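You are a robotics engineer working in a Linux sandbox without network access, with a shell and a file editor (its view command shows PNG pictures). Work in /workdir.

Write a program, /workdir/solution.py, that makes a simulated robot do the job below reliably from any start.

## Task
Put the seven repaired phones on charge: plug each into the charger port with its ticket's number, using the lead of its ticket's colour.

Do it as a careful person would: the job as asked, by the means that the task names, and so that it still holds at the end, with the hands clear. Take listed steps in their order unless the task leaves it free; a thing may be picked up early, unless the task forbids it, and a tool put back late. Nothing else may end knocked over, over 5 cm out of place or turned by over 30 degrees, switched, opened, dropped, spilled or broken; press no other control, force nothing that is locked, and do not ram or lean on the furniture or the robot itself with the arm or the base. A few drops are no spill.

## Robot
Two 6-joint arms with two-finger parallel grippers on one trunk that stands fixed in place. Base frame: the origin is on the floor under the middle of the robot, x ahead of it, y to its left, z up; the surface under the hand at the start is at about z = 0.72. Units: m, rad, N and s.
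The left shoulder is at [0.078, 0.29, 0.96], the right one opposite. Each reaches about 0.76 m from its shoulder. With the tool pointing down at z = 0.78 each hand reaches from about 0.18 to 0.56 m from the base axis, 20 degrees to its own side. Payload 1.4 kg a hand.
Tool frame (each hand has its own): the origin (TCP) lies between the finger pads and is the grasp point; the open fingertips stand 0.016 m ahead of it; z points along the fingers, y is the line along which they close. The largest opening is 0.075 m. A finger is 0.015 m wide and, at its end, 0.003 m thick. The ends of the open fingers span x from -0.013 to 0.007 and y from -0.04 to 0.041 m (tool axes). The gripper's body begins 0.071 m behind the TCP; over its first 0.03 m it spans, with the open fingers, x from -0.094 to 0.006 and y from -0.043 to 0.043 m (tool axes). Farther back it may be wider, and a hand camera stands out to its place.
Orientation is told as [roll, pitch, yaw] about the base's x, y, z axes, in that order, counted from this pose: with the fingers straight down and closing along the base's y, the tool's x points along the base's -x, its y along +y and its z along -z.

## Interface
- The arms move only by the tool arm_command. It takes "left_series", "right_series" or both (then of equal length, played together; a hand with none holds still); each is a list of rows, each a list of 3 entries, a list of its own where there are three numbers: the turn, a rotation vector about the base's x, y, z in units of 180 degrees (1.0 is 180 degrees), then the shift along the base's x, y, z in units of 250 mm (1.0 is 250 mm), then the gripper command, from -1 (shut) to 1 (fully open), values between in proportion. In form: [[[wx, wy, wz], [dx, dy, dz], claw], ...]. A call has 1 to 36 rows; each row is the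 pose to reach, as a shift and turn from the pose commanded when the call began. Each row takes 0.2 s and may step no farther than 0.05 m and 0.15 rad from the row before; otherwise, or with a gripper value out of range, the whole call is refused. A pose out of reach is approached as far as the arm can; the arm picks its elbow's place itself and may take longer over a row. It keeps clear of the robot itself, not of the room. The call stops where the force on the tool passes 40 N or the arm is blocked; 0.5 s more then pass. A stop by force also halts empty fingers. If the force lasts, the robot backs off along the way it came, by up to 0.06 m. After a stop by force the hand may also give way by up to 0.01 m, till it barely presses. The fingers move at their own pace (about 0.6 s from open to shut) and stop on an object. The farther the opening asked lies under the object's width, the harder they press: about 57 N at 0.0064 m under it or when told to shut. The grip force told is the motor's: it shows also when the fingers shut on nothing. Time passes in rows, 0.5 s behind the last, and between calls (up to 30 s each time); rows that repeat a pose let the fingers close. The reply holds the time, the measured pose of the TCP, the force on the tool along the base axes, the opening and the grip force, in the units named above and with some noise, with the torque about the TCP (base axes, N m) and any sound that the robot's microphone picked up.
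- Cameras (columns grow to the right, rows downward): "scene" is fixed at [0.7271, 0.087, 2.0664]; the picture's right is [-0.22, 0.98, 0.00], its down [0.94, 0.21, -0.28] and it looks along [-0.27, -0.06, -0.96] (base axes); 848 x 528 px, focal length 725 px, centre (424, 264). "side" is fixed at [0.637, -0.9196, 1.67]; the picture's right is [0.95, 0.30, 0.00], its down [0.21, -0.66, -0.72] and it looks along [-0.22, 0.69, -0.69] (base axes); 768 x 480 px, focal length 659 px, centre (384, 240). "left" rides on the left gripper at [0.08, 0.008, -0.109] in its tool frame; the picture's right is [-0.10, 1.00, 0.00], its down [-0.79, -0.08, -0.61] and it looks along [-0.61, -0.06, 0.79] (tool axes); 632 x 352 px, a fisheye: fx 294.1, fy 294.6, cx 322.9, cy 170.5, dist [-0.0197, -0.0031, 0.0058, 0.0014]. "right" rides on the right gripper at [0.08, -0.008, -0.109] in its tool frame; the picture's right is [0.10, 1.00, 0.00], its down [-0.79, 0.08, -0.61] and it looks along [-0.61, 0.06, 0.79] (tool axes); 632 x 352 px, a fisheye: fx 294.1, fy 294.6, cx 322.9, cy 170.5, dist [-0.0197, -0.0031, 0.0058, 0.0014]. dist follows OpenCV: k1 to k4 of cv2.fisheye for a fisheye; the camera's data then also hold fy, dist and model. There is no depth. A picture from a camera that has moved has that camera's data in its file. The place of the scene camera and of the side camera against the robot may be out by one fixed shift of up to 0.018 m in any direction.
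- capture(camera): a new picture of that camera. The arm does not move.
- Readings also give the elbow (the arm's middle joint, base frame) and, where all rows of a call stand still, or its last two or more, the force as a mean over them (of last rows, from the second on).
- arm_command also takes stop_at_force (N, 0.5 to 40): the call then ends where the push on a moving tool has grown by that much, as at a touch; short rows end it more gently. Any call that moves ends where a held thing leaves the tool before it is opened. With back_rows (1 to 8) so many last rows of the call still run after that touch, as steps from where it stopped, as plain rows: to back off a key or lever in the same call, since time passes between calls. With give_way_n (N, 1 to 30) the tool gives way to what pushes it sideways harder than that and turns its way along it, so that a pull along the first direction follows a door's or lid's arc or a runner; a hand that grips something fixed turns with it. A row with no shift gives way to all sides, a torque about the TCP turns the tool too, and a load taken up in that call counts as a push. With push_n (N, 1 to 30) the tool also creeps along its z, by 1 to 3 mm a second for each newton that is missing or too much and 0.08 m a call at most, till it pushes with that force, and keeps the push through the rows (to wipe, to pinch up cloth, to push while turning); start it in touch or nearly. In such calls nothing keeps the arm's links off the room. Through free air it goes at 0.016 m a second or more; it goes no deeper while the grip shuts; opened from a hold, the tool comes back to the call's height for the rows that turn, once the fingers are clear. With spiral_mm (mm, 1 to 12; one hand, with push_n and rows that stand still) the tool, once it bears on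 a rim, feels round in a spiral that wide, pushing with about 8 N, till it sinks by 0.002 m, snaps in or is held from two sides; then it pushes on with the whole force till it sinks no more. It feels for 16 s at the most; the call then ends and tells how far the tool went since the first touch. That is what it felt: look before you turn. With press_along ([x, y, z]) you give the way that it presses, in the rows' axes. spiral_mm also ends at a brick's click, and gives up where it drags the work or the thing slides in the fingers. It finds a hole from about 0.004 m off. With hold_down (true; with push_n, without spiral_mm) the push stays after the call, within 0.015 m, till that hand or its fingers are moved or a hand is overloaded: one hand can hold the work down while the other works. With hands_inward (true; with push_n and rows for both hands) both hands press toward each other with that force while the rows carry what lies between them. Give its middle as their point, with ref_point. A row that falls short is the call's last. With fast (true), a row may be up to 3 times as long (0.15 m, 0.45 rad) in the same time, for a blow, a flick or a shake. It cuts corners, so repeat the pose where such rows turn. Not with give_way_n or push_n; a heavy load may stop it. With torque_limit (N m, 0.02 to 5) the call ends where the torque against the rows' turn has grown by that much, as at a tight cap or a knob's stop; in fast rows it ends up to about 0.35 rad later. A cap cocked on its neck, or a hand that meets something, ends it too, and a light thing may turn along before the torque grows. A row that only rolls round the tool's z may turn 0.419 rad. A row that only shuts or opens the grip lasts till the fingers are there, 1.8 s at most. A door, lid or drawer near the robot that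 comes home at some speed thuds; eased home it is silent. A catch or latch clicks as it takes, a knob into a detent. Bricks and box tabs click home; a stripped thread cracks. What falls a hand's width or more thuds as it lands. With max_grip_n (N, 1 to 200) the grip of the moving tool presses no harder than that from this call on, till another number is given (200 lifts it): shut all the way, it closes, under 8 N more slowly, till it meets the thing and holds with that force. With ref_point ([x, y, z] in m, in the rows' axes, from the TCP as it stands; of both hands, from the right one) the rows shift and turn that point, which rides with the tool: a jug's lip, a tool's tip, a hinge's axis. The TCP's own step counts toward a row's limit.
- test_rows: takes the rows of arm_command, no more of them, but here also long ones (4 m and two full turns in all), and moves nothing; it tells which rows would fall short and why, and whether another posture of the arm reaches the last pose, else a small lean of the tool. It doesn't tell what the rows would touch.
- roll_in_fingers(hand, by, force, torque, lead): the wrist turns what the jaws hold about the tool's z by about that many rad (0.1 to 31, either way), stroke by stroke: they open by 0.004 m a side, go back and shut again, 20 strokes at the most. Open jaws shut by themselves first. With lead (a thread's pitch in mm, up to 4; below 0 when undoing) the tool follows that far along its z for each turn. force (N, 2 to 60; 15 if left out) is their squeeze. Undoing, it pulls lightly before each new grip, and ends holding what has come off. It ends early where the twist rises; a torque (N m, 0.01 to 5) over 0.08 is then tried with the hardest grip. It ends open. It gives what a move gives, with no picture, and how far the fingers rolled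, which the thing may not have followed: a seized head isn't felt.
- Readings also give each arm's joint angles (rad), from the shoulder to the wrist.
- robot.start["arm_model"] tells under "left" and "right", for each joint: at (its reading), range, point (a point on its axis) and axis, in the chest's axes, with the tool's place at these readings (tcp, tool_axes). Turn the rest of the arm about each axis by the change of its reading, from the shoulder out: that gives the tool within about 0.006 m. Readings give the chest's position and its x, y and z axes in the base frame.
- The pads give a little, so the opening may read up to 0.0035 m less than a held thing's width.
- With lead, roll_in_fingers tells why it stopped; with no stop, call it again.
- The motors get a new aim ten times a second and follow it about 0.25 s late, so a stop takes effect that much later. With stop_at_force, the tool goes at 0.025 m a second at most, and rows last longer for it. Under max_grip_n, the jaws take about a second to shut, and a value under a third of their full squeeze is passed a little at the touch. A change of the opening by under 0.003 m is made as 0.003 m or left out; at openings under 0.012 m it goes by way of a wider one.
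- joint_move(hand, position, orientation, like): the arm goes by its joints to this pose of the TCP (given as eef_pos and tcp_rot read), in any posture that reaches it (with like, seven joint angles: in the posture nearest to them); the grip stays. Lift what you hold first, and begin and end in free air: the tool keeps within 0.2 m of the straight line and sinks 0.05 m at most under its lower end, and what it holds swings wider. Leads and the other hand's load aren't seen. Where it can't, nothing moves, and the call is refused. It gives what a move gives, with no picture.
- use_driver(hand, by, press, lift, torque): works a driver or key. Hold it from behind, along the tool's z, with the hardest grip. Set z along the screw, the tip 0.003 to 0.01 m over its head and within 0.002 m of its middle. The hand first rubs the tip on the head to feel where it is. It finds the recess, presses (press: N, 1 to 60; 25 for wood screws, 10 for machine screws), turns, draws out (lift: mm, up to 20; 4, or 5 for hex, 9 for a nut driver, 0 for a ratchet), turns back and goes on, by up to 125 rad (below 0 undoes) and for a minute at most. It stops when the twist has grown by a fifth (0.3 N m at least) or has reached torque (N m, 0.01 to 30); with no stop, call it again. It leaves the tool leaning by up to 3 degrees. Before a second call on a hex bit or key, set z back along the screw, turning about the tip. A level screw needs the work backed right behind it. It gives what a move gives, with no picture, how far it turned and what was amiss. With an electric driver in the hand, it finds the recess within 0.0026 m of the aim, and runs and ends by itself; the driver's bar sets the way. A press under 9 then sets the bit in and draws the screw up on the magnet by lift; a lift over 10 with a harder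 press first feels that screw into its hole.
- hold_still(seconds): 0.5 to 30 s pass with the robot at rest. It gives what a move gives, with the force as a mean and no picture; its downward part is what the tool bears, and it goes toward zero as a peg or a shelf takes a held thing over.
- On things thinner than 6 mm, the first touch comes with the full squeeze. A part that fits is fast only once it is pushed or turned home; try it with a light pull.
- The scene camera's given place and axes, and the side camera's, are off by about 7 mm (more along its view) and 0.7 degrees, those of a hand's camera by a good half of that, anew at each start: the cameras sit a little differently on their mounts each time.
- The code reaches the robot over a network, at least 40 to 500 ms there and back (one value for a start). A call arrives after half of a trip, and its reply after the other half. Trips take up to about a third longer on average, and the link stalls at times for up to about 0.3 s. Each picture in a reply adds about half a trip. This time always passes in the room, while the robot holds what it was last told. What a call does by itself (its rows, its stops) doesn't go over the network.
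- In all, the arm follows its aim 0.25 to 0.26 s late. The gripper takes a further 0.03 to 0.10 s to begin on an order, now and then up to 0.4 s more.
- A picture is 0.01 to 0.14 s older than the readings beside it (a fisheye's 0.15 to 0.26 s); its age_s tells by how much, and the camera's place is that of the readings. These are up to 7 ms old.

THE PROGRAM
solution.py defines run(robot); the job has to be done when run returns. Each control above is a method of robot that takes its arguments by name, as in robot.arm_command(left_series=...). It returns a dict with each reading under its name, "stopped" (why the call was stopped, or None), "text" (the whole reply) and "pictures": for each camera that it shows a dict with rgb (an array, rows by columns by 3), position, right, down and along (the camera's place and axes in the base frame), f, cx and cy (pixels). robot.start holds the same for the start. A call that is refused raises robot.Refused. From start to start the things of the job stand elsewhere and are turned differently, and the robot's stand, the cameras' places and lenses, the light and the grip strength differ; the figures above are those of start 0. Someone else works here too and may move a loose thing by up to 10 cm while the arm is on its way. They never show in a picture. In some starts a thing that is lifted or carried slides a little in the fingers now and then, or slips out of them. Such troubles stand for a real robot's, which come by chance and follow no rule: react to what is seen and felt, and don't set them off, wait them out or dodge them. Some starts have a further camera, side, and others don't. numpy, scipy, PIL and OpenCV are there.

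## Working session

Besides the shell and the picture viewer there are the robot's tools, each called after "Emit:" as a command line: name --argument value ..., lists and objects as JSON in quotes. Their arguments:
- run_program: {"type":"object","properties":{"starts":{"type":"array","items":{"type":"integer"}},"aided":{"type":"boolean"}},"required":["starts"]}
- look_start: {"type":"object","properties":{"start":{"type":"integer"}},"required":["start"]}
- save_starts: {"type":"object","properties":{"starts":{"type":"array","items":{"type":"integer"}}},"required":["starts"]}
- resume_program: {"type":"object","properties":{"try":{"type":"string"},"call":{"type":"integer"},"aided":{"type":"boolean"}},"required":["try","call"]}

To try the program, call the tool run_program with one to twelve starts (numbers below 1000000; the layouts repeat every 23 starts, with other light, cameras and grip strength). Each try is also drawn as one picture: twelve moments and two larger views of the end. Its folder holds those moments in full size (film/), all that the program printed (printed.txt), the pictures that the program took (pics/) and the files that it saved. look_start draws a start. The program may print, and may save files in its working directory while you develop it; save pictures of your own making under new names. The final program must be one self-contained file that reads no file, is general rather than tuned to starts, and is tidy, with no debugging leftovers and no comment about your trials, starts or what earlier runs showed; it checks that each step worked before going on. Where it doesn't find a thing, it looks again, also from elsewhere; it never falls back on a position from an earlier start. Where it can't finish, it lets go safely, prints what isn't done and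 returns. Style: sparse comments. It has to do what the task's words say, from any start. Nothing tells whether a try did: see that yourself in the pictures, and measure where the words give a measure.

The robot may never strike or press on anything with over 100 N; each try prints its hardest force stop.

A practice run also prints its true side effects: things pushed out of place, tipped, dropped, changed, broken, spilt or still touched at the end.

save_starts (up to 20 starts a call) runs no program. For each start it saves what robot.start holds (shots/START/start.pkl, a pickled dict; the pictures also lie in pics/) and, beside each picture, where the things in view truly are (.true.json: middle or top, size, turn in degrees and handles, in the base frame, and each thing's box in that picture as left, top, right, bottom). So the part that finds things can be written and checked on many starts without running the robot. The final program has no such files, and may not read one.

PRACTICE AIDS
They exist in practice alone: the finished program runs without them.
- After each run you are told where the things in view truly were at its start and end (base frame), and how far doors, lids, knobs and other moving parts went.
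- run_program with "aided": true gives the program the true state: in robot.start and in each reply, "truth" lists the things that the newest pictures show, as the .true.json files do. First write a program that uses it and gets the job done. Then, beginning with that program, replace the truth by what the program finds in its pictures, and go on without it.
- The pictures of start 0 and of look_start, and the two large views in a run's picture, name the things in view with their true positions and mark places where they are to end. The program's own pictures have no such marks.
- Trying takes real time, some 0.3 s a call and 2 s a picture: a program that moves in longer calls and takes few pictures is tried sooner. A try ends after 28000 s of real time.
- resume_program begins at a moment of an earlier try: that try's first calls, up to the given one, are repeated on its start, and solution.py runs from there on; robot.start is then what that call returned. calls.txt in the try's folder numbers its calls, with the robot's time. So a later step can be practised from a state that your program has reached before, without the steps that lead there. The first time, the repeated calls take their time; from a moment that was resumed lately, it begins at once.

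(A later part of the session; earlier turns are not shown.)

```bash
cd /workdir && cat src/g_job.py
```

```text
# ---------------------------------------------------------------- looking and moving about

LOOKOUTS = ((-0.07, 0.25, 0.21, 25), (-0.19, 0.30, 0.17, 15), (-0.19, 0.09, 0.17, 15))
FURTHER_LOOKOUTS = ((-0.12, 0.04, 0.15, 0), (-0.12, 0.18, 0.15, 0), (-0.12, 0.33, 0.15, 0),
                    (-0.2, 0.33, 0.2, -12), (-0.2, 0.1, 0.2, -12))
PARKING = {'left': 0.47, 'right': -0.43}
SEATED_WITHIN = 4 * MM


class Observer:
    """Moves the hands about and keeps the bench up to date with what their cameras show."""

    def __init__(self, robot):
        self.calibration = Calibration()
        self.arms = [Arm(robot, side, self.calibration) for side in SIDES]
        self.bench = Bench(self.arms)
        self.edges, self.disturbed = rack_edges([0] * 7), False

    def make_way(self, arm):
        """Parks the other hand, after raising it as straight as its arm allows."""
        for other in 2 * [other for other in self.arms if other is not arm]:
            park = hand(0.26, self.calibration.rack[1, 3] + PARKING[other.side], 0.98, lean=10)
            if norm(gap(park, other.reading)[3:]) > 0.03:
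                raised = shifted(other.reading, Z * max(0, 0.86 - other.reading[2, 3]))
                way = [other.chain.inverse(nudged(raised, share * gap(park, raised))) for share in (0, 0.1, 0.2, 0.4, 1)]
                aims = [joints for joints, miss in way if miss < 1e-3 and other.chain.room(joints) > 0]
                other.play(aims[:1] + [way[-1][0]], 0.04, rest=0)

    def follow(self, arm, route, goal, **pace):
        """To the goal by way of the route, as far as that is within reach and clear of the robot's body."""
        route = [shifted(pose, X * np.clip(-arm.body_gap(pose, arm.solve(pose)[0]), 0, 0.15)) for pose in route]
        arm.move(*(pose for pose in route if arm.solve(pose)[1] > 0), goal, **pace)

    def travel(self, arm, goal, height=TRAVEL_HEIGHT, **pace):
        start, end = (shifted(pose, Z * max(0, height - pose[2, 3])) for pose in (arm.pose, goal))
        way = gap(end, start)
        shares = np.linspace(0, 1, 7) if norm(way[3:5]) > 0.03 else []
        self.follow(arm, [nudged(start, share * way) for share in shares], goal, **pace)

    def track(self, arm, rgb, hidden):
        """Corrects the hand's pose by the rack's edges in its picture; tells whether they were found."""
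        expected, bare = self.calibration.tool(arm) @ arm.mount, np.ones(len(self.edges.points), bool)
        for key in self.bench.seated:
            bare &= norm(self.edges.points - self.bench.ports[key], axis=1) > 0.015
        edges = Edges(*(column[bare] for column in self.edges))
        for spread, reach in (((0.008, 0.003), 6), ((0.03, 0.01), 16)):
            fit = track_rack(arm.lens, grey_of(rgb), expected, edges, hidden, spread, reach)
            self.tracked = fit.matched, fit.share, gap(fit.pose, expected) * 1e3  #D
            if fit.share > 0.5:
                self.calibration.update(arm, fit)
                arm.correction = gap(fit.pose @ inv(arm.mount), self.calibration.tool(arm))
                return True
        return False

    def look(self, arm):
        rgb, fingers = arm.picture(), finger_mask(arm.lens, arm.mount, arm.opening)
        if not self.track(arm, rgb, grown(fingers, 3)):
            note('lost', *self.tracked)  #D
            arm.play([])
            rgb = arm.picture()
            self.track(arm, rgb, grown(fingers, 3))
        view = View(arm.lens, rgb, arm.pose @ arm.mount, fingers)
        note('look', arm.side, *self.tracked, view=view, arm=arm)  #D
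        return view

    def look_from(self, arm, x, y, z, lean):
        """A view from about there, or from as near as the arm gets."""
        self.make_way(arm)
        y = np.clip(y, arm.range[0] + 0.02, arm.range[1] - 0.02)
        poses = [hand(x + ahead, y, z, lean=lean) for ahead in np.arange(0, 0.15, 0.02)]
        arm.set_jaws(FULL_OPENING)
        with suppress(Trouble):
            self.travel(arm, next(filter(arm.can_reach, poses), poses[0]))
        return self.look(arm)

    def look_out(self, arm, lookout):
        x, y, z, lean = lookout
        return self.look_from(arm, x, 0.03 + SIDES[arm.side] * y, z, lean)

    def arm_for(self, y):
        return self.arms[bool(y + self.calibration.rack[1, 3] < 0)]

    def look_at_bights(self, y):
        return self.look_from(self.arm_for(y), -0.24, y, 0.17, -15)

    def look_down_on(self, point):
        return self.look_from(self.arm_for(point[1]), min(point[0], 0) - 0.04, point[1], 0.11, 0)

    def locate_rack(self):
        for arm in self.arms:
            for x, y, z in ((0.38, 0.19, 0.93), (0.33, 0.12, 0.97), (0.43, 0.26, 0.95)):
                arm.play([arm.chain.inverse(hand(x, y * SIDES[arm.side], z))[0]])
                grey = grey_of(arm.picture())
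                arm.find_mount()
                hidden = grown(finger_mask(arm.lens, arm.mount, arm.opening), 3)
                fit = find_rack(arm.lens, grey, arm.reading @ arm.mount, self.edges, hidden)
                note('rack', fit.matched, fit.share)  #D
                if fit.matched > 100 and fit.share > 0.65:
                    self.calibration.update(arm, fit)
                    break
            else:
                raise Trouble('the rack was not found')

    def look_round(self):
        views = []
        for arm in self.arms:
            views += [self.look_out(arm, lookout) for lookout in LOOKOUTS]
            views += [self.look_at_bights(y) for y in (0.12, 0.33, -0.08, -0.28) if self.arm_for(y) is arm]
        return views

    def survey(self):
        views, tickets = self.look_round(), []
        for arm in self.arms:
            arm.find_mount()
        for slot in range(7):
            ticket = self.read_ticket(slot, views, tickets)
            tickets.append(ticket)
            self.bench.assign((ticket.colour, WIDE), charger_port(ticket.number))
            self.bench.assign((ticket.colour, NARROW), phone_port(slot))
        note('tickets', [(t.colour, int(t.number)) for t in tickets], 'rack', self.calibration.rack[:2, 3])  #D
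        self.edges = rack_edges([ticket.skew for ticket in tickets])
        self.note_leads(views)

    def note_leads(self, views):
        """Updates how all leads lie, and searches for the plugs of loose leads that the views don't show."""
        bench, missing = self.bench, []
        for colour in COLOURS:
            seen, keys = self.note_plugs(colour, views), bench.loose_keys(colour)
            if len(keys) == 2:
                bench.traces[colour] = trace(colour, views)
                missing += [key for key in keys if key[1] not in seen]
        for key in missing:
            if key not in bench.loose:
                bench.guess(key, bench.place(twin(key)))
        for key in missing:
            self.search(key, 4)
        self.disturbed = False

    def read_ticket(self, slot, views, others):
        for x, z in ((-0.04, 0.15), (-0.08, 0.12), (-0.02, 0.19), (None, None)):
            readings = [ticket for ticket in (read_ticket(view, slot) for view in views) if ticket and all(
                ticket.colour != other.colour and ticket.number != other.number for other in others)]
            if readings:
                return max(readings, key=lambda ticket: ticket.clarity)
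            if x is not None:
                views = [self.look_from(self.arm_for(PHONE_Y[slot]), x, PHONE_Y[slot], z, WORKING_LEAN)]
        raise Trouble('a ticket could not be read')

    def sightings(self, colour, views):
        """The places where something like a loose plug of this colour shows, each with its fits and their weights."""
        bench, places = self.bench, []
        taken = [seated_pose(bench.ports[key], key[1])[:3, 3] for key in bench.seated if key[0] == colour]
        taken += [(arm.pose @ arm.held.pose)[:3, 3] for arm in self.arms if arm.held]
        for view in views:
            for fits in view.plugs(colour):
                best = min(fits, key=lambda plug: plug.misfit)
                point = best.pose[:3, 3]
                ray = view.pose[:3, 3] - point
                if (best.seen < 0.45 or ray[2] < 0.33 * norm(ray)
                        or any(norm(np.cross(seat - point, ray)) < 0.022 * norm(ray) for seat in taken)
                        or colour == 'white' and (ray[2] < 0.5 * norm(ray) or apply(self.calibration.rack, point)[0] < BODY_FRONT)):
                    continue
                place = next((place for place in places if norm(place[0][1][0].pose[:3, 3] - point) < 0.015), None)
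                if place is None:
                    places.append(place := [])
                place.append((best.seen / (ray @ ray), fits))
        return places

    def note_plugs(self, colour, views, leeway=0.04, reach=np.inf):
        """Updates where this lead's loose plugs lie; tells the kinds that were seen.

        A poor fit, as of a tilted plug, counts only within `leeway` of where that plug last was,
        and a good one within `reach`."""
        keys = [key for key in self.bench.loose_keys(colour) if not any(arm.held and arm.held[:2] == key for arm in self.arms)]
        places = self.sightings(colour, views) if keys else []
        merit, best = np.zeros((len(places), len(keys))), {}
        for (i, place), (k, key) in itertools.product(enumerate(places), enumerate(keys)):
            fits = [(weight * np.exp(-10 * fits[key[1] is NARROW].misfit), fits[key[1] is NARROW]) for weight, fits in place]
            best[i, k] = plug = max(fits, key=lambda fit: fit[0])[1]
            moved = norm(plug.pose[:2, 3] - self.bench.place(key))
            if plug.misfit < (0.55 if moved < leeway else 0.2) and moved < reach:
                merit[i, k] = sum(fit[0] for fit in fits) * (1 + closeness(moved, 0.03))
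        seen = [best[pair] for pair in zip(*linear_sum_assignment(-merit)) if merit[pair] > 0]
        for plug in seen:
            self.bench.loose[plug[:2]] = plug
            note('plug', colour, plug.kind.name, plug.pose[:2, 3], np.degrees(heading(plug.pose)), plug.misfit, plug.seen, len(places))  #D
        return [plug.kind for plug in seen]

    def search(self, key, looks):
        """Looks for a plug from more and more places, the nearest first; tells whether it was found."""
        (colour, kind), last = key, self.bench.place(key)
        lookouts = sorted(itertools.product(self.arms, LOOKOUTS + FURTHER_LOOKOUTS),
                          key=lambda item: abs(SIDES[item[0].side] * item[1][1] - last[1]))
        views = [self.look_down_on(last)]
        for arm, lookout in lookouts[:looks]:
            if kind in self.note_plugs(colour, views[-1:]):
                return True
            views.append(self.look_out(arm, lookout))
        return kind in self.note_plugs(colour, views, leeway=0.3)

    def how_far_out(self, view, key):
        """How far a plug stands out from its seat, with its phone if that was drawn along; infinite if it isn't there."""
        home = seated_pose(self.bench.ports[key], key[1])
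        fit = lambda back: view.fit_plug(*key, shifted(home, -X * back), ((X * MM,), ()), close=True)
        good = lambda plug: plug.misfit < 0.35 and plug.seen > 0.35
        plug = fit(0)
        if not good(plug) or home[0, 3] - plug.pose[0, 3] > SEATED_WITHIN:
            backs = np.arange(0, 0.045 if key[1] is NARROW else 0.015, 0.009)
            plug = min(map(fit, backs), key=lambda plug: (not good(plug), plug.misfit))
        note('seat', key[0], key[1].name, gap(plug.pose, home)[3:], plug.misfit, plug.seen)  #D
        return home[0, 3] - plug.pose[0, 3] if good(plug) else np.inf


# ---------------------------------------------------------------- handling one plug

SEEMING_TILT = np.radians(2.5)


class Caught(Trouble):
    """The lead didn't come free of another one."""


class Handler(Observer):
    """Picks plugs up, carries them, lays them down and plugs them in."""

    def __init__(self, robot):
        super().__init__(robot)
        self.askew = Counter()

    def take(self, key, arms, careful):
        """Lifts a plug off the table, with one of these arms if it can.

        Tells the arm, whether the plug sits fit for its port and whether a lead crossed it."""
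        choices = arms, [arm for arm in self.arms if arm not in arms]
        options = lambda: grips(choices, self.bench.loose[key], directions=(False,) if careful else (False, True))
        for _ in range(4):
            grip = next(options(), None)
            if grip is None:
                self.search(key, 2)
                if not any(options()):
                    raise Trouble('it lies out of reach')
            elif found := self.approach(key, grip):
                view, plug, crossed = found
                clutter, opening = opening_for(view, plug, grip)
                if careful and clutter > 0.1:
                    raise Trouble('a lead lies in the way')
                if not (self.askew[key] % 3 and self.stroke_flat(grip, plug, opening)):
                    self.close_on(grip, plug, opening)
                if not 4.6 * MM < grip.arm.opening < WIDE.width + (1.6 if crossed else 0.8) * MM:
                    raise Trouble('the fingers did not close on it alone')
                if twin(key) in self.bench.seated and abs(grip.arm.opening - twin(key)[1].width) < 0.8 * MM:
                    raise Trouble('the fingers closed on its other plug')
                return grip.arm, self.take_up(plug, grip, crossed), crossed
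        raise Trouble('it could not be made out')

    def approach(self, key, grip):
        """Brings the open fingers over a plug and looks at it closely; tells nothing if it doesn't lie as planned."""
        (colour, kind), arm = key, grip.arm
        note('== pick', colour, kind.name, arm.side, grip.lean, grip.backwards, True, grip.twist)  #D
        planned = self.bench.loose[key].pose
        self.make_way(arm)
        arm.set_jaws(breadth(kind, grip) + 14 * MM)
        hovers = [grip_pose(planned, kind, grip, along, 0.05) for along in (-0.03, -0.015, 0)]
        self.travel(arm, next(filter(arm.can_reach, hovers), hovers[-1]))
        overview = self.look(arm)
        if kind not in self.note_plugs(colour, [overview], reach=0.15):
            if not self.search(key, 4):
                raise Trouble('it was not found')
            return None
        pose = self.bench.loose[key].pose
        pose = pose @ flat(0, 0, 0, np.pi * (pose[:3, 0] @ planned[:3, 0] < -0.85))
        change = gap(pose, planned)
        if norm(change[3:]) > 0.035 or abs(change[2]) > 0.5 or not can_work_at(arm, grip_pose(pose, kind, grip)):
            return None
        self.travel(arm, grip_pose(pose, kind, grip, lift=0.018), 0.05)
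        view = self.look(arm)
        plug, reverse = (view.fit_plug(colour, kind, pose @ flat(0, 0, 0, yaw), close=True) for yaw in (0, np.pi))
        if plug.misfit > 0.2:
            on_edge = kind._replace(width=kind.height, height=kind.width)
            upright = view.fit_plug(colour, on_edge, shifted(pose, Z * (kind.width - kind.height) / 2), close=True)
< truncated lines 283-453 >
....015 - X * 0.01) @ inv(arm.held.pose)], spot @ inv(arm.held.pose), stride=0.015)

    def check_lane(self, view, colour):
        """Makes sure that no loose lead has been dragged to where this one is to stay."""
        bench, lane = self.bench, laid(self.bench.home(colour), False)
        x, y = np.mgrid[BIGHTS_FROM:-0.01:MM, lane.low:lane.high:MM]
        for other in COLOURS:
            lie = bench.lie(other)
            if other != colour and lie.loose and (lie.high < lane.low or lie.low > lane.high):
                area = view.cable(other, np.dstack([x, y, 0 * x + 2 * MM])).sum()
                if area: note('in lane', other, area)  #D
                if area > 250 and bench.detours[colour] < MOST_DETOURS:
                    bench.detours[colour] += 1
                    raise Trouble('another lead has fallen into its lane')

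    def look_over(self, arm, spot):
        """Two views of a spot, from either side, with the plug in hand."""
        views = []
        for side in sorted((1, -1), key=lambda side: side * (spot[1, 3] - arm.pose[1, 3])):
            tools = [shifted(spot, Z * 0.045 + Y * side * y) @ inv(arm.held.pose) for y in (0.025, 0)]
            self.travel(arm, next(filter(arm.can_reach, tools), tools[-1]), CARRY_HEIGHT)
            views.append(self.look(arm))
        self.note_plugs(arm.held.colour, views, reach=0.2)
        return views

    def set_down(self, arm, spots, taker=None):
        """Lays the held plug on the clearest of the spots."""
        held = arm.held
        spot = clearest(spots, arm, taker, self.look_over(arm, clearest(spots, arm, taker)))
        note('put', spot[:2, 3], np.degrees(heading(spot)))  #D
        tool = spot @ inv(held.pose)
        self.travel(arm, shifted(tool, Z * 0.012), CARRY_HEIGHT, rest=0)
        arm.touch_down(shifted(tool, -Z * MM))
        self.bench.loose[held[:2]] = held._replace(pose=spot)
        self.bench.used_spots[held[:2]].append(spot[:2, 3])
        if -2 * MM < arm.opening - held.kind.height < 0.8 * MM:
            self.tip_over(arm, (-1) ** len(self.bench.used_spots[held[:2]]))
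        self.let_go(arm, 14 * MM)

    def tip_over(self, arm, side):
        """Lets go of a plug that stands on its edge and pushes it over with a fingertip."""
        kind, arm.held = arm.held.kind, None
        note('tip', side)  #D
        arm.work_jaws(arm.opening + 18 * MM)
        raised = shifted(arm.pose, Z * (0.65 * kind.width - fingertip_height(arm.pose)))
        arm.move(raised, shifted(raised, raised[:3, 1] * side * 0.022), stride=0.005)

    def let_go(self, arm, spare):
        arm.held = None
        arm.work_jaws(min(arm.opening + spare, FULL_OPENING))
        here = arm.pose
        if here[2, 3] < 0.1:
            back = -0.025 * X * (here[0, 3] > -0.06)
            self.follow(arm, [shifted(here, Z * 0.02 + back / 5)], shifted(here, Z * max(0.03, 0.075 - here[2, 3]) + back),
                        stride=0.015)

    def check_hold(self, arm, view, heed_tilt=None):
        """Follows a small slide or tilt of the plug in the fingers; tells whether it followed a tilt.

        Shadow can feign a tilt, so unless told otherwise it heeds one only where the plug shows clearly."""
        held = arm.held
        guess = arm.pose @ held.pose
        across = np.cross(guess[:3, 3] - view.pose[:3, 3], guess[:3, 1])
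        shifts = (across / norm(across) * MM,)
        plug = view.fit_plug(held.colour, held.kind, guess, (shifts, ()), close=True)
        tilted = view.fit_plug(held.colour, held.kind, guess, (shifts, (guess[:3, 1] / 20,)), close=True)
        tilt = gap(tilted.pose, guess)[:3] @ guess[:3, 1] - SEEMING_TILT
        note('hold', arm.opening, gap(plug.pose, guess)[3:], plug.misfit, plug.seen, gap(tilted.pose, guess)[3:], 'pitch', np.degrees(tilt), tilted.misfit)  #D
        if held.colour == 'white':
            tilt = max(tilt, 0)
        if heed_tilt is None:
            plain = tilt > np.radians(6.3) and tilted.misfit < 0.45 * plug.misfit
            heed_tilt = (plug.seen > 0.72 or plain) and held.colour != 'white'
        leaning = heed_tilt and abs(tilt) > np.radians(3.5)
        if leaning:
            plug = tilted._replace(pose=nudged(tilted.pose, np.r_[-SEEMING_TILT * guess[:3, 1], 0, 0, 0]))
        slide = norm(gap(plug.pose, guess)[3:])
        if min(plug.misfit, tilted.misfit) > 0.4 or slide > 4 * MM or not -8 < np.degrees(tilt) < 14:
            raise Trouble('it slid in the fingers')
        if slide > 0.6 * MM or leaning:
            arm.held = plug._replace(pose=centred(inv(arm.pose) @ plug.pose))
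        return leaning

    def standoff(self, key):
        return frame(self.bench.ports[key] - X * STANDOFF - tip_of(key[1]))

    def bring_to_port(self, arm):
        """Carries the held plug to its port. A phone that its plug has drawn out of its bay is eased back on the way."""
        key = arm.held[:2]
        spot, drawn = self.standoff(key), key in self.bench.pulled_out and key[1] is NARROW
        self.carry(arm, shifted(spot, -X * 0.025 * drawn), 0.2)
        if drawn:
            self.look(arm)
            route = [(-0.025, 0.012, 0), (STANDOFF + MM, 0.012, 0), (0, 0.012, 0), (0, 0, 0)]
            arm.move(*(shifted(spot, shift) @ inv(arm.held.pose) for shift in route), stride=0.006)

    def plug_in(self, arm):
        held, heed_tilt, arm.squeeze = arm.held, None, FIRM
        self.askew[held[:2]] += 1
        for _ in range(2):
            arm.held, view = held, self.look(arm)
            heed_tilt = not self.check_hold(arm, view, heed_tilt)
            with suppress(Missed):
                Insertion(arm, view.find_port(self.bench.ports[held[:2]], held.kind)).run()
                return self.leave_seated(arm)
        raise Trouble('it would not go into its port')

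    def leave_seated(self, arm):
        arm.play([arm.joints], rest=0)
        self.bench.seat(arm.held[:2])
        self.askew[arm.held[:2]] = 0
        self.let_go(arm, 8 * MM)

    def lay_aside(self, arm, wish, taker):
        spots = self.bench.resting_spots(arm, wish, taker)
        spot = clearest(spots, arm, taker)
        if norm((spot - arm.pose)[:2, 3]) > 0.07:
            self.carry(arm, shifted(spot, Z * 0.045), 0)
        self.set_down(arm, spots, taker)

    def recover(self):
        """Lays down what is still held and lifts the hands clear."""
        for arm in self.arms:
            held, place = arm.held, (arm.pose @ arm.held.pose)[:2, 3] if arm.held else None
            if held:
                self.bench.guess(held[:2], place)
                self.disturbed = True
                with suppress(Trouble):
                    if arm.opening > 0.4 * MM:
                        arm.move(shifted(arm.pose, X * min(0, -0.05 - place[0])), stride=0.01, rest=0)
                        anchored = twin(held[:2]) in self.bench.seated
                        self.lay_aside(arm, self.bench.beside(held[:2]) if anchored else place[1], arm if anchored else None)
            if arm.held or arm.pose[2, 3] < 0.05:
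                with suppress(Trouble):
                    self.let_go(arm, 10 * MM)
                for key in self.bench.loose_keys(held.colour) if held else ():
                    self.search(key, 4)
            if arm.body_gap(arm.pose, arm.joints) < -6 * MM:
                with suppress(Trouble):
                    arm.move(shifted(arm.pose, (0.03, 0, 0.01)))


# ---------------------------------------------------------------- the job

MOST_TURNS, MOST_TURNS_PER_LEAD, INSPECTIONS = 70, 24, 3


class Job(Handler):
    def __init__(self, robot):
        super().__init__(robot)
        self.turns, self.setbacks, self.crossings = Counter(), Counter(), Counter()

    def shift(self, arm, fit, lane):
        """Moves the held lead to a lane; if that is by its phone and the grip allows, it is plugged in there."""
        bench, key = self.bench, arm.held[:2]
        if not can_hang(arm, lane, 0.01):
            lane = bench.free_lanes([bench.lie(colour) for colour in COLOURS if colour != key[0]], [arm])[0][1]
        side = np.sign(ASIDE[key[1]])
        bench.guess(twin(key), (RESTING_X, lane + side * SPACING / 2))
        bench.traces.pop(key[0], None)
        bench.detours[key[0]] += lane != bench.home(key[0])
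        if fit and key[1] is NARROW and lane == bench.home(key[0]) and arm in bench.inserters[key]:
            self.hang_at_phone(arm)
            self.plug_in(arm)
        else:
            spots = bench.resting_spots(arm, lane - side * SPACING / 2)
            spot = clearest(spots, arm, arm)
            self.hang_over(arm, spot, ASIDE[key[1]] + side * 0.01, shifted(spot, Z * 0.045))
            self.set_down(arm, spots)

    def sort(self, colour, lane):
        """Moves a loose lead. After each setback it is taken in another way."""
        bench, setbacks, source = self.bench, int(self.setbacks[colour]), self.bench.lie(colour)
        ends, way = bench.loose_keys(colour), setbacks % 6
        arms = sorted(self.arms, key=lambda arm: -SIDES[arm.side] * (lane + self.calibration.rack[1, 3]))
        note('hand', apply(inv(bench.loose[ends[0]].pose), bench.loose[ends[1]].pose[:3, 3]))  #D
        if way % 3 == 2:
            arm, fit = self.take_by_cable(ends[way // 3], setbacks // 6), False
        else:
            arm, fit, _ = self.take(ends[way % 3], [arm for arm in arms if can_hang(arm, lane)], careful=way < 2)
        if way % 3 == 2 or arm.held.pose[1, 1] < 0 or not arm.holds_flat(arm.held.kind):
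            # Hung up by its cable or by a plug that is held backwards or askew, the lead would kink.
            self.lay_aside(arm, arm.pose[1, 3], None)
            self.setbacks[colour] += 1 if way % 3 == 2 else 0.5
            self.disturbed = True
        else:
            self.setbacks[colour] = 0
            self.shift(arm, fit, lane)
            self.check_neighbours(colour, source)

    def check_neighbours(self, colour, source):
        """Looks whether the loose leads that lay next to this one were dragged along with it."""
        bench, (low, high) = self.bench, np.sort(source[1:5])[[0, -1]]
        near = [other for other in COLOURS if other != colour and (lie := bench.lie(other)).loose
                and min(lie[1:5]) < high + 0.02 and max(lie[1:5]) > low - 0.02]
        view = None
        for other in sorted(near, key=lambda other: bench.lie(other).lane):
            keys, lane, self.setbacks[other] = bench.loose_keys(other), bench.lie(other).lane, 0
            if not view or abs(view.pose[1, 3] - lane) > 0.11:
                view = self.look_from(self.arm_for(lane), -0.19, (lane + source.lane) / 2, 0.17, 15)
            before = np.array([bench.place(key) for key in keys])
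            seen = self.note_plugs(other, [view], reach=0.15)
            if len(seen) < 2 or norm(before - [bench.place(key) for key in keys], axis=1).max() > 0.025:
                note('== dragged', other, other)  #D
                self.disturbed = True
                break

    def finish(self, colour):
        """Plugs in the second end of a lead. A plug that can't be taken is moved by its cable."""
        bench, setbacks, (key,) = self.bench, int(self.setbacks[colour]), self.bench.loose_keys(colour)
        inserters = bench.inserters[key]
        if setbacks % 3 == 2:
            arm, fit, crossed = self.take_by_cable(key, setbacks // 3), False, True
        else:
            arm, fit, crossed = self.take(key, inserters, careful=False)
            self.crossings[colour] += crossed
            crossed &= self.crossings[colour] % 3 > 0
        self.setbacks[colour] = 0
        if crossed:
            # A lead that is caught in the grip would drag its phone along, so this plug goes only a short way.
            self.lay_aside(arm, arm.pose[1, 3] + np.clip(bench.beside(key) - arm.pose[1, 3], -0.04, 0.04), arm)
        elif fit and arm in inserters:
            self.bring_to_port(arm)
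            self.plug_in(arm)
        else:
            self.lay_aside(arm, bench.beside(key), arm if arm in inserters else inserters[0])

    def take_turn(self, colours):
        """Sorts loose leads first. Then the leads are finished from the charger outward, so none covers a plug."""
        loose = {colour: 0.15 * self.setbacks[colour] for colour in colours if self.bench.lie(colour).loose}
        if loose and self.disturbed:
            self.note_leads(self.look_round())
        inmost = min(colours, key=lambda colour: abs(self.bench.ports[colour, NARROW][1]))
        colour, lane = self.bench.next_shift(loose) if loose else (inmost, None)
        note('#### turn', colour, lane, self.setbacks[colour], loose and [(c[0], round(float(y), 2)) for c, y in self.bench.whole[1]])  #D
        self.turns[colour] += 1
        try:
            self.sort(colour, lane) if loose else self.finish(colour)
        except Trouble as trouble:
            note('!! TROUBLE', colour, '-', trouble)  #D
            self.setbacks[colour] += 0.5 if any(arm.held for arm in self.arms) and not isinstance(trouble, Caught) else 1
            self.recover()

    def inspect(self):
        """Looks at every plug that was put in; tells whether all of them are still seated."""
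        view, all_seated = None, True
        for arm in self.arms:
            arm.popped = False
        for key in sorted(self.bench.seated, key=lambda key: self.bench.ports[key][1]):
            port = self.bench.ports[key]
            outs = [self.how_far_out(view, key) if view and abs(view.pose[1, 3] - port[1]) < 0.09 else np.inf]
            for x, y, z in ((-0.06, 0.03, 0.11), (-0.04, 0, 0.08), (-0.07, -0.03, 0.12)):
                if min(outs) > SEATED_WITHIN:
                    view = self.look_from(self.arm_for(port[1]), x, port[1] + y, z, WORKING_LEAN)
                    outs.append(self.how_far_out(view, key))
            out, second = sorted(outs + [np.inf])[:2]
            if out > SEATED_WITHIN:
                note('== unseated', key[0], key[1].name, outs)  #D
                view, all_seated = None, False
                self.bench.guess(key, port[:2] - (0.06, 0))
                self.bench.pulled_out.add(key)
                if out < key[1].shell + 3 * MM or second < out + 4 * MM:
                    with suppress(Trouble):
                        self.press_home(key, out)
                    self.recover()
        return all_seated

    def unfinished(self):
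        return [colour for colour in COLOURS if self.bench.loose_keys(colour)
                and self.turns[colour] < MOST_TURNS_PER_LEAD and self.turns.total() < MOST_TURNS]

    def work(self):
        self.locate_rack()
        self.survey()
        for _ in range(INSPECTIONS):
            while colours := self.unfinished():
                self.take_turn(colours)
                if any(arm.popped for arm in self.arms):
                    self.inspect()
            if self.inspect():
                break
        self.make_way(None)
```

```bash
cd /workdir && awk '$1>=176 && $1<=222' runs/035_start127/notes.txt | cut -c1-220; echo; sed -n 186,214p runs/035_start127/calls.txt | cut -c1-250
```

```text
176 look right 270 0.9783 [ 1.19  1.05 -2.69 -0.55  0.01  0.02]
178 look right 87 0.9158 [ 0.77 -3.88  2.21  0.06  0.47  0.34]
180 look right 141 0.9338 [-0.49 -4.43  1.85  0.29  0.39  0.41]
180 plug green wide [-51.9 199. ]mm -27.16 0.02706 1 2
180 plug green narrow [-73.9 161.1]mm -26.37 0.02275 0.9787 2
180 plug yellow wide [ -85.1 -130.6]mm -11.26 0.01774 1 1
180 plug orange wide [ -78.8 -288.5]mm -2.33 0.01955 1 2
180 plug red wide [-75.9 117.8]mm 15.28 0.01003 0.9983 2
180 plug red narrow [-86.9  70.5]mm 13.96 0.01244 1 2
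180 plug purple narrow [ -80.3 -419.7]mm 11.35 0.02341 0.984 2
180 plug purple wide [ -59.9 -377.8]mm 13.87 0.02159 0.9924 2
180 plug blue narrow [-147.4  240.1]mm 15.89 0.00883 1 4
180 plug blue wide [-140.3  148. ]mm -12 0.008945 0.9932 4
180 plug white wide [-80.6  28.6]mm 9.198 0.03662 1 6
180 plug white narrow [-74.6 -24.3]mm 16.29 0.02321 0.9957 6
180 #### turn green 0.424 0 [('g', 0.42), ('b', -0.22), ('r', 0.34), ('w', 0.26), ('p', 0.18)]
180 hand [ 2.9 43.7  0.6]mm
180 == pick green narrow left 25 False True 0
183 look left 193 0.9147 [ 0.07 -1.13  1.83  1.53 -2.41 -2.63]
183 plug green narrow [-72.6 157.1]mm -27.39 0.03345 0.9931 2
183 plug green wide [-52.  200.3]mm -25.65 0.04485 1 2
185 look left 135 0.9783 [ 1.   -2.86 -2.73 -0.09 -2.79 -2.44]
185 close 0.0632 0.1756 0.9828 0 crossed 0
185 clutter [-4.2 -2.4]
186 down [-1.49 -6.24  3.52  0.55 -0.08 -0.08] F 2.7 sag (np.float64(1.2), np.float64(0.6))
187 width 11.2
188 look left 130 0.9848 [ 1.32 -3.49 -2.07  0.14 -2.36 -2.04]
188 held 0.2654 5.603 [-0.9  0.5  0. ]mm 0.08008 0.7024 1.021
190 heard: thud
190 STOP left stopped in row 10 (left hand): the held thing left the tool; the commanded pose is now the measured one []
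190 !! TROUBLE green - the left arm was stopped on its way
193 look left 198 0.9706 [-0.88  1.27 -3.18  0.51 -1.89 -4.76]
193 plug green wide [-51.5 200.5]mm -31.83 0.04434 0.988 2
193 plug green narrow [-13.7 146.9]mm -30.22 0.04776 0.9913 2
195 look left 149 0.9868 [-0.87  0.8  -2.76  0.06 -1.66 -4.3 ]
195 plug green narrow [-14.  147.1]mm -31.53 0.02952 0.9989 2
195 plug green wide [-51.8 200.6]mm -31.43 0.04044 1 2
197 look left 174 0.8657 [-4.2   1.77 -0.69  0.77 -2.54 -3.9 ]
199 look left 204 0.9577 [-4.29  2.45 -0.79  0.98 -2.49 -1.95]
201 look left 226 0.9741 [-1.38  1.68  3.16  1.55 -0.31 -3.1 ]
203 look left 36 0.9474 [-4.53  1.61 -2.53  1.51 -1.35 -2.31]
205 look left 90 0.9184 [-2.68  0.73 -1.1  -0.49 -0.1  -0.04]
208 look right 196 0.9751 [ 0.23 -0.95 -2.77 -3.27  0.28  0.25]
210 look right 228 0.9461 [-1.38 -0.15  2.1  -0.52  0.75 -0.4 ]
211 STOP right None ["right hand out of reach, approached as far as the arm can: row 6 (row 6: the arm would meet the robot's body; short by 0.012 m and 0.0 rad)"]
212 look right 220 0.9565 [ 2.48  0.66 -2.36 -0.84 -0.66 -0.64]
214 look right 91 0.9381 [ 0.83 -3.63 -2.6   0.42 -0.22  0.03]
216 look right 139 0.972 [-0.58 -4.18  2.21  0.17  0.49  0.39]
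216 plug green narrow [-13.8 147. ]mm -32.12 0.02758 0.9952 2
216 plug green wide [-50.7 199.2]mm -31.23 0.03015 0.9978 2
216 plug yellow wide [ -85.3 -130.9]mm -10.82 0.01857 0.9933 3
216 plug orange wide [ -79.1 -288.5]mm -2.918 0.02158 1 1
216 plug red narrow [-86.5  67.8]mm 13.1 0.0162 0.9995 2
216 plug red wide [-74.9 114.5]mm 14.06 0.01465 1 2
216 plug purple narrow [ -80.5 -419.7]mm 11.21 0.02255 1 2
216 plug purple wide [ -60.  -377.6]mm 14.14 0.02076 0.9923 2
216 plug blue narrow [-146.9  240. ]mm 17.31 0.01028 1 3
216 plug blue wide [-140.3  148.1]mm -12.66 0.008535 1 3
216 plug white wide [-80.6  28.1]mm 10.63 0.02548 0.908 8
216 plug white narrow [-74.7 -24.3]mm 15.65 0.02146 1 8
216 #### turn blue -0.2167 0.5 [('b', -0.22), ('g', 0.42), ('r', 0.34), ('w', 0.26), ('p', 0.18)]
216 hand [-21.1 -89.8   0.6]mm
216 == pick blue narrow right 25 False True 0.5
218 look right 107 0.9554 [-8.36 -0.37  0.15  2.66 -1.   -1.2 ]
218 plug blue narrow [-147.6  238.6]mm 17.61 0.02213 1 1
220 look right 93 0.9029 [-7.84  0.94 -1.06  2.46 -0.83 -0.84]
220 close 0.03051 0.1492 0.999 21.2 crossed 25.17
220 clutter [-4.2 -2.4]
221 down [-3.74  1.59  4.15 -3.11 -3.17 -0.38] F 1.2 sag (np.float64(1.2), np.float64(-4.4))
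222 width 11.2

186 433.1 s arm_command
187 435.8 s arm_command
188 436.0 s capture
189 438.1 s arm_command
190 441.2 s arm_command
191 443.1 s arm_command
192 446.9 s arm_command
193 447.1 s capture
194 450.1 s arm_command
195 450.2 s capture
196 453.2 s arm_command
197 453.4 s capture
198 456.4 s arm_command
199 456.5 s capture
200 460.6 s arm_command
201 460.8 s capture
202 463.1 s arm_command
203 463.3 s capture
204 467.4 s arm_command
205 467.6 s capture
206 469.6 s arm_command
207 473.6 s arm_command
208 473.7 s capture
209 476.6 s arm_command
210 476.9 s capture
211 479.0 s arm_command
212 479.1 s capture
213 482.1 s arm_command
214 482.2 s capture
```

```bash
cd /workdir && awk '$1>=400 && $1<=460' runs/035_start133/notes.txt | cut -c1-220; cat src/f_insert.py
```

```text
401 #### turn red None 0 {}
401 == pick red wide right 25 False True 0
404 look right 165 0.8824 [ 1.62  0.39 -3.18  2.99 -2.37 -1.33]
404 plug red wide [-83.7 183.1]mm -42.51 0.04146 0.9962 1
406 look right 126 0.8936 [ 2.71 -1.69  1.04  1.51 -1.65 -1.38]
406 close 0.05948 0.1381 0.9954 0 crossed 0
406 clutter [-4.2 -2.4]
407 down [ 1.81 -2.14  0.81  0.08  0.47 -2.02] F 0.4 sag (np.float64(0.8), np.float64(-2.9))
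408 width 15.2
409 look right 111 0.8346 [ 1.86  0.24  1.15  2.12 -1.78 -0.85]
409 held -1.248 0.4643 [ 1.7 -1.6  0. ]mm 0.06563 0.831 -0.2709
412 look right 181 0.7418 [ 1.21 -3.35  2.26 -0.78  0.58 -0.17]
412 hold 0.0148 [ 0.3 -0.   0.6]mm 0.08805 0.7492 [-0.2  0.  -0.3]mm pitch 4.52 0.01887
412 port [1. 0. 0.]mm 0.9554
413 near [-3.8  0.9  0.1]mm
414 touch [3.9 0.5 1.5]mm
415 try [3.9 0.  1.5]mm [ 4.1 -1.  -2. ]mm [ 0.  -0.9 -0.7]mm
416 push 15 [ 4.  -1.1 -2.8]mm
417 try [3.9 0.  0.8]mm [ 3.7 -0.8 -1.3]mm [ 0.  -0.4  0.8]mm
418 push 15 [ 3.8 -1.2 -1.7]mm
419 try [3.9 0.8 1.5]mm [ 5.5  0.1 -0.8]mm [0.  0.2 2. ]mm
420 heard: snap
420 push 15 [11.2  1.6 -1. ]mm
423 #### turn green None 0 {}
423 == pick green wide left 25 False True 0
426 look left 154 0.8652 [-1.4  -0.24  1.4   1.25 -0.35  0.77]
426 plug green wide [-93.2 432.5]mm -6.421 0.02273 0.9928 1
428 look left 109 0.7622 [-0.54  0.12 -0.15  1.47 -1.01  0.6 ]
428 close 0.03615 0.09737 0.9961 0 crossed 0
428 clutter [-4.2 -2.4]
429 down [-2.08 -8.74 -0.09  0.45 -0.65 -0.22] F 4.7 sag (np.float64(-0.1), np.float64(0.4))
430 width 15.2
431 look left 101 0.7891 [-1.15 -0.63  0.33  1.44 -0.16  0.67]
431 held 0.2005 5.27 [-0.1  0.   0. ]mm 0.03147 0.7893 2.123
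434 look left 170 0.7489 [ 4.56 -0.88 -2.43 -1.24  1.44 -2.76]
434 hold 0.0148 [-0.3  0.  -0.5]mm 0.09017 0.6705 [-0.6  0.  -1.1]mm pitch 5.979 0.04154
434 port [ 1.  -0.2  0. ]mm 0.9522
435 near [-2.2 -0.4  2.4]mm
436 touch [ 3.6 -0.4  1.1]mm
437 try [3.6 0.  1.3]mm [ 6.6 -0.2  1. ]mm [ 0.   0.5 -2.4]mm
438 heard: snap
438 push 15 [11.6  0.1  1.1]mm
444 look right 121 0.8013 [ 0.76  1.33  0.37 -1.17 -1.01 -0.21]
444 seat orange narrow [1.1 0.  0. ]mm 0.05365 0.9926
444 seat blue narrow [1.9 0.  0. ]mm 0.03322 0.9951
446 look right 178 0.8054 [ 2.02 -1.21 -0.71 -1.   -0.56  0.25]
446 seat yellow narrow [1. 0. 0.]mm 0.04861 0.9888
446 seat blue wide [0.4 0.  0. ]mm 0.01601 1
446 seat orange wide [-0.  0.  0.]mm 0.03207 0.9969
448 look right 222 0.8506 [ 1.4   0.31 -1.61 -1.11 -0.68  0.67]
448 seat purple wide [0.3 0.  0. ]mm 0.01175 1
448 seat yellow wide [-0.2  0.   0. ]mm 0.02952 0.9927
448 seat red wide [-0.8  0.   0. ]mm 0.02034 1
448 seat white wide [0.6 0.  0. ]mm 0.02249 0.4274
450 look right 199 0.8541 [ 0.58  0.43 -1.45 -0.93 -1.37 -0.16]
450 seat green wide [0.4 0.  0. ]mm 0.03474 0.9977
450 seat purple narrow [1.5 0.  0. ]mm 0.01457 0.9829
453 look left 159 0.8368 [-1.67 -0.58  0.22 -0.18  1.11 -0.61]
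453 seat white narrow [0.9 0.  0. ]mm 0.02611 0.635
453 seat red narrow [1. 0. 0.]mm 0.01969 0.988
455 look left 133 0.9172 [-1.13 -1.57 -0.11 -0.44 -0.74 -0.08]
455 seat green narrow [1.9 0.  0. ]mm 0.01984 0.9695

# ---------------------------------------------------------------- pushing a plug in

FLEX = 0.33 * MM
STANDOFF = 0.022
AIMS = [(0, 0), (0, -0.7), (0.8, 0), (-0.8, 0), (0, 1), (0, -2)]


class Missed(Trouble):
    """The plug didn't go in and is back in front of its port."""


class Insertion:
    """Brings the tip of the held plug into a port by feel, through the arm's soft joints."""

    def __init__(self, arm, port):
        self.arm, self.port, self.kind = arm, port, arm.held.kind
        self.trim, self.clicked = np.zeros(3), False

    @property
    def tip(self):
        return apply(self.arm.held.pose, tip_of(self.kind))

    def tool_at(self, offset):
        return frame(self.port + offset - tip_of(self.kind)) @ inv(self.arm.held.pose)

    @property
    def offset(self):
        return apply(self.arm.pose, self.tip) - self.port

    def withdraw(self, rise=0.0):
        here = self.offset * [1, 1, 0] + Z * (self.offset[2] + rise)
        self.arm.move(self.tool_at(here), self.tool_at(here * Z - X * STANDOFF), self.tool_at(-X * STANDOFF), stride=0.008)

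    def press(self, centre, steps):
        """Each step is a shift ahead and a shift up from the centre, in mm, and a push in N; tells the depth."""
        aims = [self.arm.aim_for(self.tool_at(centre + self.trim + X * (x * MM + push * FLEX) + Z * z * MM),
                                 X * push, self.tip) for x, z, push in steps]
        stopped, heard = self.arm.play(aims)
        self.clicked |= 'snap' in heard
        depth, _, height = self.offset
        if not self.clicked and self.arm.opening < self.kind.width - 4 * MM:
            raise Trouble('it left the fingers')
        over = depth > self.kind.shell + MM and height > 3.5 * MM
        if not self.clicked and (stopped or over or depth > self.kind.shell + 11 * MM):
            note('astray', self.offset)  #D
            self.withdraw(0.015 * over)
            raise Missed('it jammed or slid past its port')
        return depth

    def steer(self, aim, gain):
        self.trim += gain * np.clip(aim - self.offset, -3 * MM, 3 * MM) * [0, 1, 1]

    def straighten(self):
        """A plug that sticks halfway in is tilted in the fingers by as much as the hand stands too high."""
        held, (depth, _, height) = self.arm.held, self.offset
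        if not self.clicked and depth > 6 * MM and abs(height) > 1.5 * MM:
            tilt = np.clip(0.8 * height / norm(self.tip - FINGER_TIP), -0.1, 0.13)
            note('straighten', np.degrees(tilt))  #D
            self.arm.held = held._replace(pose=frame(FINGER_TIP, turn(Y * tilt)) @ shifted(held.pose, -FINGER_TIP))
            self.trim[2] /= 2

    def run(self):
        self.press(np.zeros(3), [(x, 0, 0) for x in (-16, -11, -7, -4)])
        note('near', self.offset)  #D
        self.steer(np.zeros(3), 0.8)
        face = self.press(np.zeros(3), [(-2, 0, 0), (0, 0, 1), (1, 0, 2)])
        note('touch', self.offset)  #D
        self.steer(np.zeros(3), 0.4)
        for y, z in AIMS:
            aim = np.array([min(face, 4 * MM), y * MM, z * MM + np.clip(0.5 * (face - 1.0 * MM), -2 * MM, 1.5 * MM)])
            sweep = [(0, z, 2.5) for z in (0, 2.5, 5, 5, 2.5, 0, -2.5, -5, -5, -2, 1, 2.5, 0)]
            pulse = [(1, 0, 5), (2, 0, 8), (2, 0, 10), (2, 0, 10), (2, 0, 10), (1, 0, 5), (0, 0, 2)]
            depth = self.press(aim, [(-4, 0, 0), (-4, 0, 0), (-2, 0, 0)] + sweep + pulse)
            note('try', aim, self.offset, self.trim)  #D
            if self.clicked or depth > min(face, 1.8 * MM) + 1.2 * MM:
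                if self.push_home(face):
                    return
            else:
                face = min(face, depth)
            self.steer(aim, 0.5)
        self.withdraw()
        raise Missed('it would not go into its port')

    def push_home(self, face):
        """Pushes ever harder, rocking the plug a little, till it clicks."""
        for push, rock in ((15, 0), (18, 0), (21, 3), (24, 3)):
            if self.clicked:
                break
            shares = ((1, 0, 0.3), (2, 0, 0.55), (3, 1, 0.8), (4, 1, 1), (4, -1, 1), (4, -1, 1), (3, 0, 0.7),
                      (2, 0, 0.4), (1, 0, 0.1))
            depth = self.press(self.offset, [(x, z * rock, share * push) for x, z, share in shares])
            note('push', push, self.offset)  #D
            self.straighten()
            if depth < face + 2 * MM:
                break
        return self.clicked
```

```bash
cd /workdir && sed -n 283,453p src/g_job.py
```

```text
            if upright.misfit < 0.5 * plug.misfit:
                plug = upright
                note('upright')  #D
        note('close', plug.misfit, reverse.misfit, plug.seen, overview.crossed(self.bench.loose[key]), 'crossed', view.crossed(plug))  #D
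        if plug.misfit > min(0.55, 1.5 * reverse.misfit + 0.02):
            self.bench.loose[key] = min(plug, reverse, key=lambda fit: fit.misfit)._replace(kind=kind)
            return None
        return view, plug._replace(kind=kind), view.crossed(plug) > 12

    def close_on(self, grip, thing, opening):
        arm = grip.arm
        if abs(opening - arm.opening) > 3 * MM:
            arm.work_jaws(opening)
        sag = arm.force[2], round((arm.commanded - arm.reading)[2, 3] * 2e3, 1)  #D
        arm.touch_down(grip_pose(thing.pose, thing.kind, grip, -arm.overreach, -3 * MM))
        note('down', gap(arm.pose, grip_pose(thing.pose, thing.kind, grip)) * 1e3, 'F', arm.force[2], 'sag', sag)  #D
        arm.work_jaws(0)
        note('width', arm.opening * 1e3)  #D

    def stroke_flat(self, grip, plug, opening):
        """Grips a plug that its kinked cable may prop up: lightly and from above, sliding down to the table."""
        arm, tool = grip.arm, grip_pose(plug.pose, plug.kind, grip, -grip.arm.overreach)
        arm.set_jaws(opening)
        above = shifted(tool, Z * (plug.kind.height - 1.5 * MM))
        arm.move(above, stride=0.004)
        arm.move(nudged(above, gap(above, arm.pose) * [0, 0, 0, 1, 1, 1]))
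        note('above', gap(arm.pose, above) * 1e3)  #D
        arm.work_jaws(0, LIGHT)
        note('light', arm.opening * 1e3)  #D
        if arm.opening < 4.6 * MM:
            return False
        for push in (4, 6, 8):
            shares = (0.3, 0.6, 0.8, 1, 1, 1, 0.6, 0.2)
            arm.play([arm.aim_for(shifted(tool, -Z * 2 * MM * share), -Z * push * share, FINGER_TIP) for share in shares])
            note('stroked', gap(arm.pose, tool) * 1e3, arm.opening * 1e3, arm.force)  #D
            if fingertip_height(arm.pose) < MM:
                break
        arm.work_jaws(0)
        note('width', arm.opening * 1e3)  #D
        return True

    def take_up(self, plug, grip, crossed):
        """Measures how the plug sits in the fingers and lifts it; tells whether it sits fit for its port."""
        arm, kind = grip.arm, plug.kind
        lying = centred(inv(arm.pose) @ plug.pose)
        view = self.look(arm)
        height, guess = fingertip_height(arm.pose), arm.pose @ lying
        guess = flat(*guess[:2, 3], kind.height / 2 + (height if height < 1.8 * MM else 0), heading(guess))
        plug = view.fit_plug(plug.colour, kind, guess, ((guess[:3, 0] * MM,), ()), close=True)
        inset = apply(inv(plug.pose) @ arm.pose, FINGER_TIP)[0] + kind.length / 2
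        arm.held = plug._replace(pose=centred(inv(arm.pose) @ (plug.pose if plug.misfit < 0.35 else guess)))
        note('held', height * 1e3, inset * 1e3, gap(plug.pose, guess)[3:], plug.misfit, plug.seen, arm.overreach * 1e3)  #D
        square = grip[1:3] == (WORKING_LEAN, False) and plug.misfit < 0.35 and arm.holds_flat(kind)
        arm.overreach = np.clip(arm.overreach + 0.5 * (square and not grip.twist) * (inset - INSET), -2 * MM, 5 * MM)
        fit = square and -3 * MM < inset < (6.2 if kind is WIDE else 9) * MM
        arm.squeeze = FIRM if fit and not crossed else GENTLE
        self.lift(arm, -0.035 * crossed * guess[:3, 0])
        fit &= arm.holds_flat(kind)
        arm.squeeze = FIRM if fit else GENTLE
        self.askew[plug[:2]] += not (crossed or arm.holds_flat(kind))
        return fit

    def lift(self, arm, draw):
        """Draws what is held out from under other leads, then raises it."""
        route = [pose for pose in (shifted(arm.pose, Z * 3 * MM + draw * share) for share in (0, 0.5, 1))
                 if can_work_at(arm, pose)] or [arm.pose]
        arm.move(*route, shifted(route[-1], Z * (CARRY_HEIGHT - route[-1][2, 3])), stride=0.012, rest=0)

    def take_by_cable(self, key, skip):
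        """Takes a lead by its cable, near a plug that can't be gripped; tells the arm."""
        colour, kind = key
        view = self.look_down_on(apply(self.bench.loose[key].pose, -0.025 * X))
        self.note_plugs(colour, [view], reach=0.1)
        plug, anchored = self.bench.loose[key], twin(key) in self.bench.seated
        point = apply(plug.pose, -0.025 * X)[:2]
        usable = lambda strand: not anchored or runs_into(strand, plug)
        strands = list(filter(usable, view.strands(colour, point)))
        arms = sorted(self.arms, key=lambda arm: arm is not self.arm_for(point[1]))
        choices = ((strand, grip) for strand in strands[3 * skip:] or strands
                   for grip in grips([arms], strand, (12, 0, -10, 25), twists=(0.0,)))
        strand, grip = next(choices, (None, None))
        if strand is None:
            self.search(key, 16)
            raise Trouble('no bare stretch of its cable was found')
        arm = grip.arm
        note('== cable', colour, kind.name, arm.side, grip.lean, grip.backwards, strand.pose[:2, 3], strand.distance, len(strands))  #D
        self.make_way(arm)
        arm.set_jaws(14 * MM)
        self.travel(arm, grip_pose(strand.pose, CABLE, grip, lift=0.03))
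        changes = [gap(seen.pose, strand.pose) for seen in filter(usable, self.look(arm).strands(colour, point))]
        change = min(changes, key=lambda change: norm(change[3:]), default=np.ones(6))
        if norm(change[3:]) < 0.02:
            strand = strand._replace(pose=nudged(strand.pose, np.r_[0, 0, np.arctan(np.tan(change[2])), change[3:]]))
        self.close_on(grip, strand, 14 * MM)
        if not 0.5 * MM < arm.opening < 7.5 * MM:
            raise Trouble('the fingers did not close on its cable alone')
        end = strand.pose @ flat(np.clip(strand.distance + 0.025, 0.03, 0.06), 0, 1.5 * MM)
        arm.held = Plug(colour, kind, inv(arm.pose) @ end, 0.0, 0.0)
        self.lift(arm, -0.045 * end[:3, 0])
        return arm

    def press_home(self, key, out):
        """Grips a plug that stands `out` from its seat and pushes it in."""
        (_, kind), port, arm = key, self.bench.ports[key], self.bench.inserters[key][0]
        note('== press', key[0], kind.name, out)  #D
        tool = shifted(grip_at_port(arm, kind, port), -X * out)
        self.make_way(arm)
        arm.set_jaws(kind.width + 8 * MM)
        self.travel(arm, shifted(tool, Z * 0.025))
        self.look(arm)
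        arm.move(tool, stride=0.006)
        arm.work_jaws(0)
        note('width', arm.opening * 1e3)  #D
        if abs(arm.opening - kind.width) > 1.3 * MM:
            raise Trouble('the fingers did not close on it alone')
        arm.held = Plug(*key, centred(inv(arm.pose) @ shifted(seated_pose(port, kind), -X * out)), 0.0, 0.0)
        arm.squeeze = FIRM
        insertion = Insertion(arm, port)
        insertion.press(np.zeros(3), [(x / MM, 0, 2) for x in np.arange(kind.shell - out, kind.shell - 3 * MM, 3 * MM)])
        insertion.push_home(-np.inf)
        self.leave_seated(arm)

    def carry(self, arm, goal, top):
        self.follow(arm, arch(arm, goal, self.bench.place(twin(arm.held[:2])), top), goal @ inv(arm.held.pose), ease=3)

    def hang_over(self, arm, spot, aside, goal):
        """Lifts the whole lead clear of the others and lets it down at the spot; the held plug ends at the goal."""
        up, down = ascent(arm), descent(arm, spot, aside)
        arm.move(*up, ease=6, rest=0)
        across = [shifted(down[0], Y * (y - down[0][1, 3])) for y in np.linspace(up[-1][1, 3], down[0][1, 3], 5)[1:-1]]
        arm.move(*(aloft(arm, pose, HANGING_HEIGHT) for pose in across), down[0], ease=7, rest=12)
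        self.follow(arm, down, goal @ inv(arm.held.pose), stride=0.024, ease=5)

    def hang_at_phone(self, arm):
        """Lets the lead down at its phone, and again if its wide plug lands where a narrow end will run over it."""
        bench, key, side, aside = self.bench, arm.held[:2], 1, ASIDE[NARROW]
        spot = self.standoff(key)
        lookouts = [frame((x, spot[1, 3], 0.085), turn(Y * 0.35)) for x in (-0.1, -0.085, -0.07, -0.055)]
        lookout = next((pose for pose in lookouts if arm.can_reach(pose @ inv(arm.held.pose))), lookouts[-1])
        unseen = 0
        for _ in range(4):
            bench.sides[key[0]] = side
            bench.guess(twin(key), (LANDING_X, spot[1, 3] + side * LANDING_ASIDE))
            self.hang_over(arm, spot, side * aside, lookout)
            if arm.opening < 0.4 * MM:
                raise Trouble('it left the fingers')
            view = self.look(arm)
            self.check_lane(view, key[0])
            if not self.note_plugs(key[0], [view], leeway=0.015):
                note('unseen')  #D
                unseen, aside = unseen + 1, aside + 0.012
                if unseen == 2 and bench.detours[key[0]] <= MOST_DETOURS:
                    bench.detours[key[0]] += 1
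                    raise Caught('its other end does not come down beside it')
                continue
            landed = bench.loose[twin(key)].pose
            ends, slant = side * (apply(landed, np.outer([-0.012, 0.02], X))[:, 1] - spot[1, 3]), side * heading(landed)
            # A lead that hangs face down curls the other way, and comes to lie across its own wide plug.
            curled = 0.008 < ends.mean() - aside + 0.03 * slant < 0.07
            room = max(bench.room(key, side), 0.028) + 0.012 * curled
            note('landed', side * ends, aside, np.degrees(heading(landed)), landed[0, 3], bench.room(key, 1), bench.room(key, -1), 'curled' * int(curled))  #D
            if curled and bench.room(key, -side) > 0.022:
                side, aside = -side, ASIDE[NARROW]
            elif ends.min() > 0.012 and ends.max() < room and abs(slant) < 0.9:
                break
            else:
                wish = room - 0.012 if curled else min(LANDING_ASIDE, 0.006 + room / 2)
                aside += np.clip(0.7 * (wish - ends.mean()), -0.02, 0.02)
        if key in self.bench.pulled_out:
            return self.bring_to_port(arm)
        self.follow(arm, [shifted(spot, Z * 0.015 - X * 0.01) @ inv(arm.held.pose)], spot @ inv(arm.held.pose), stride=0.015)
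```

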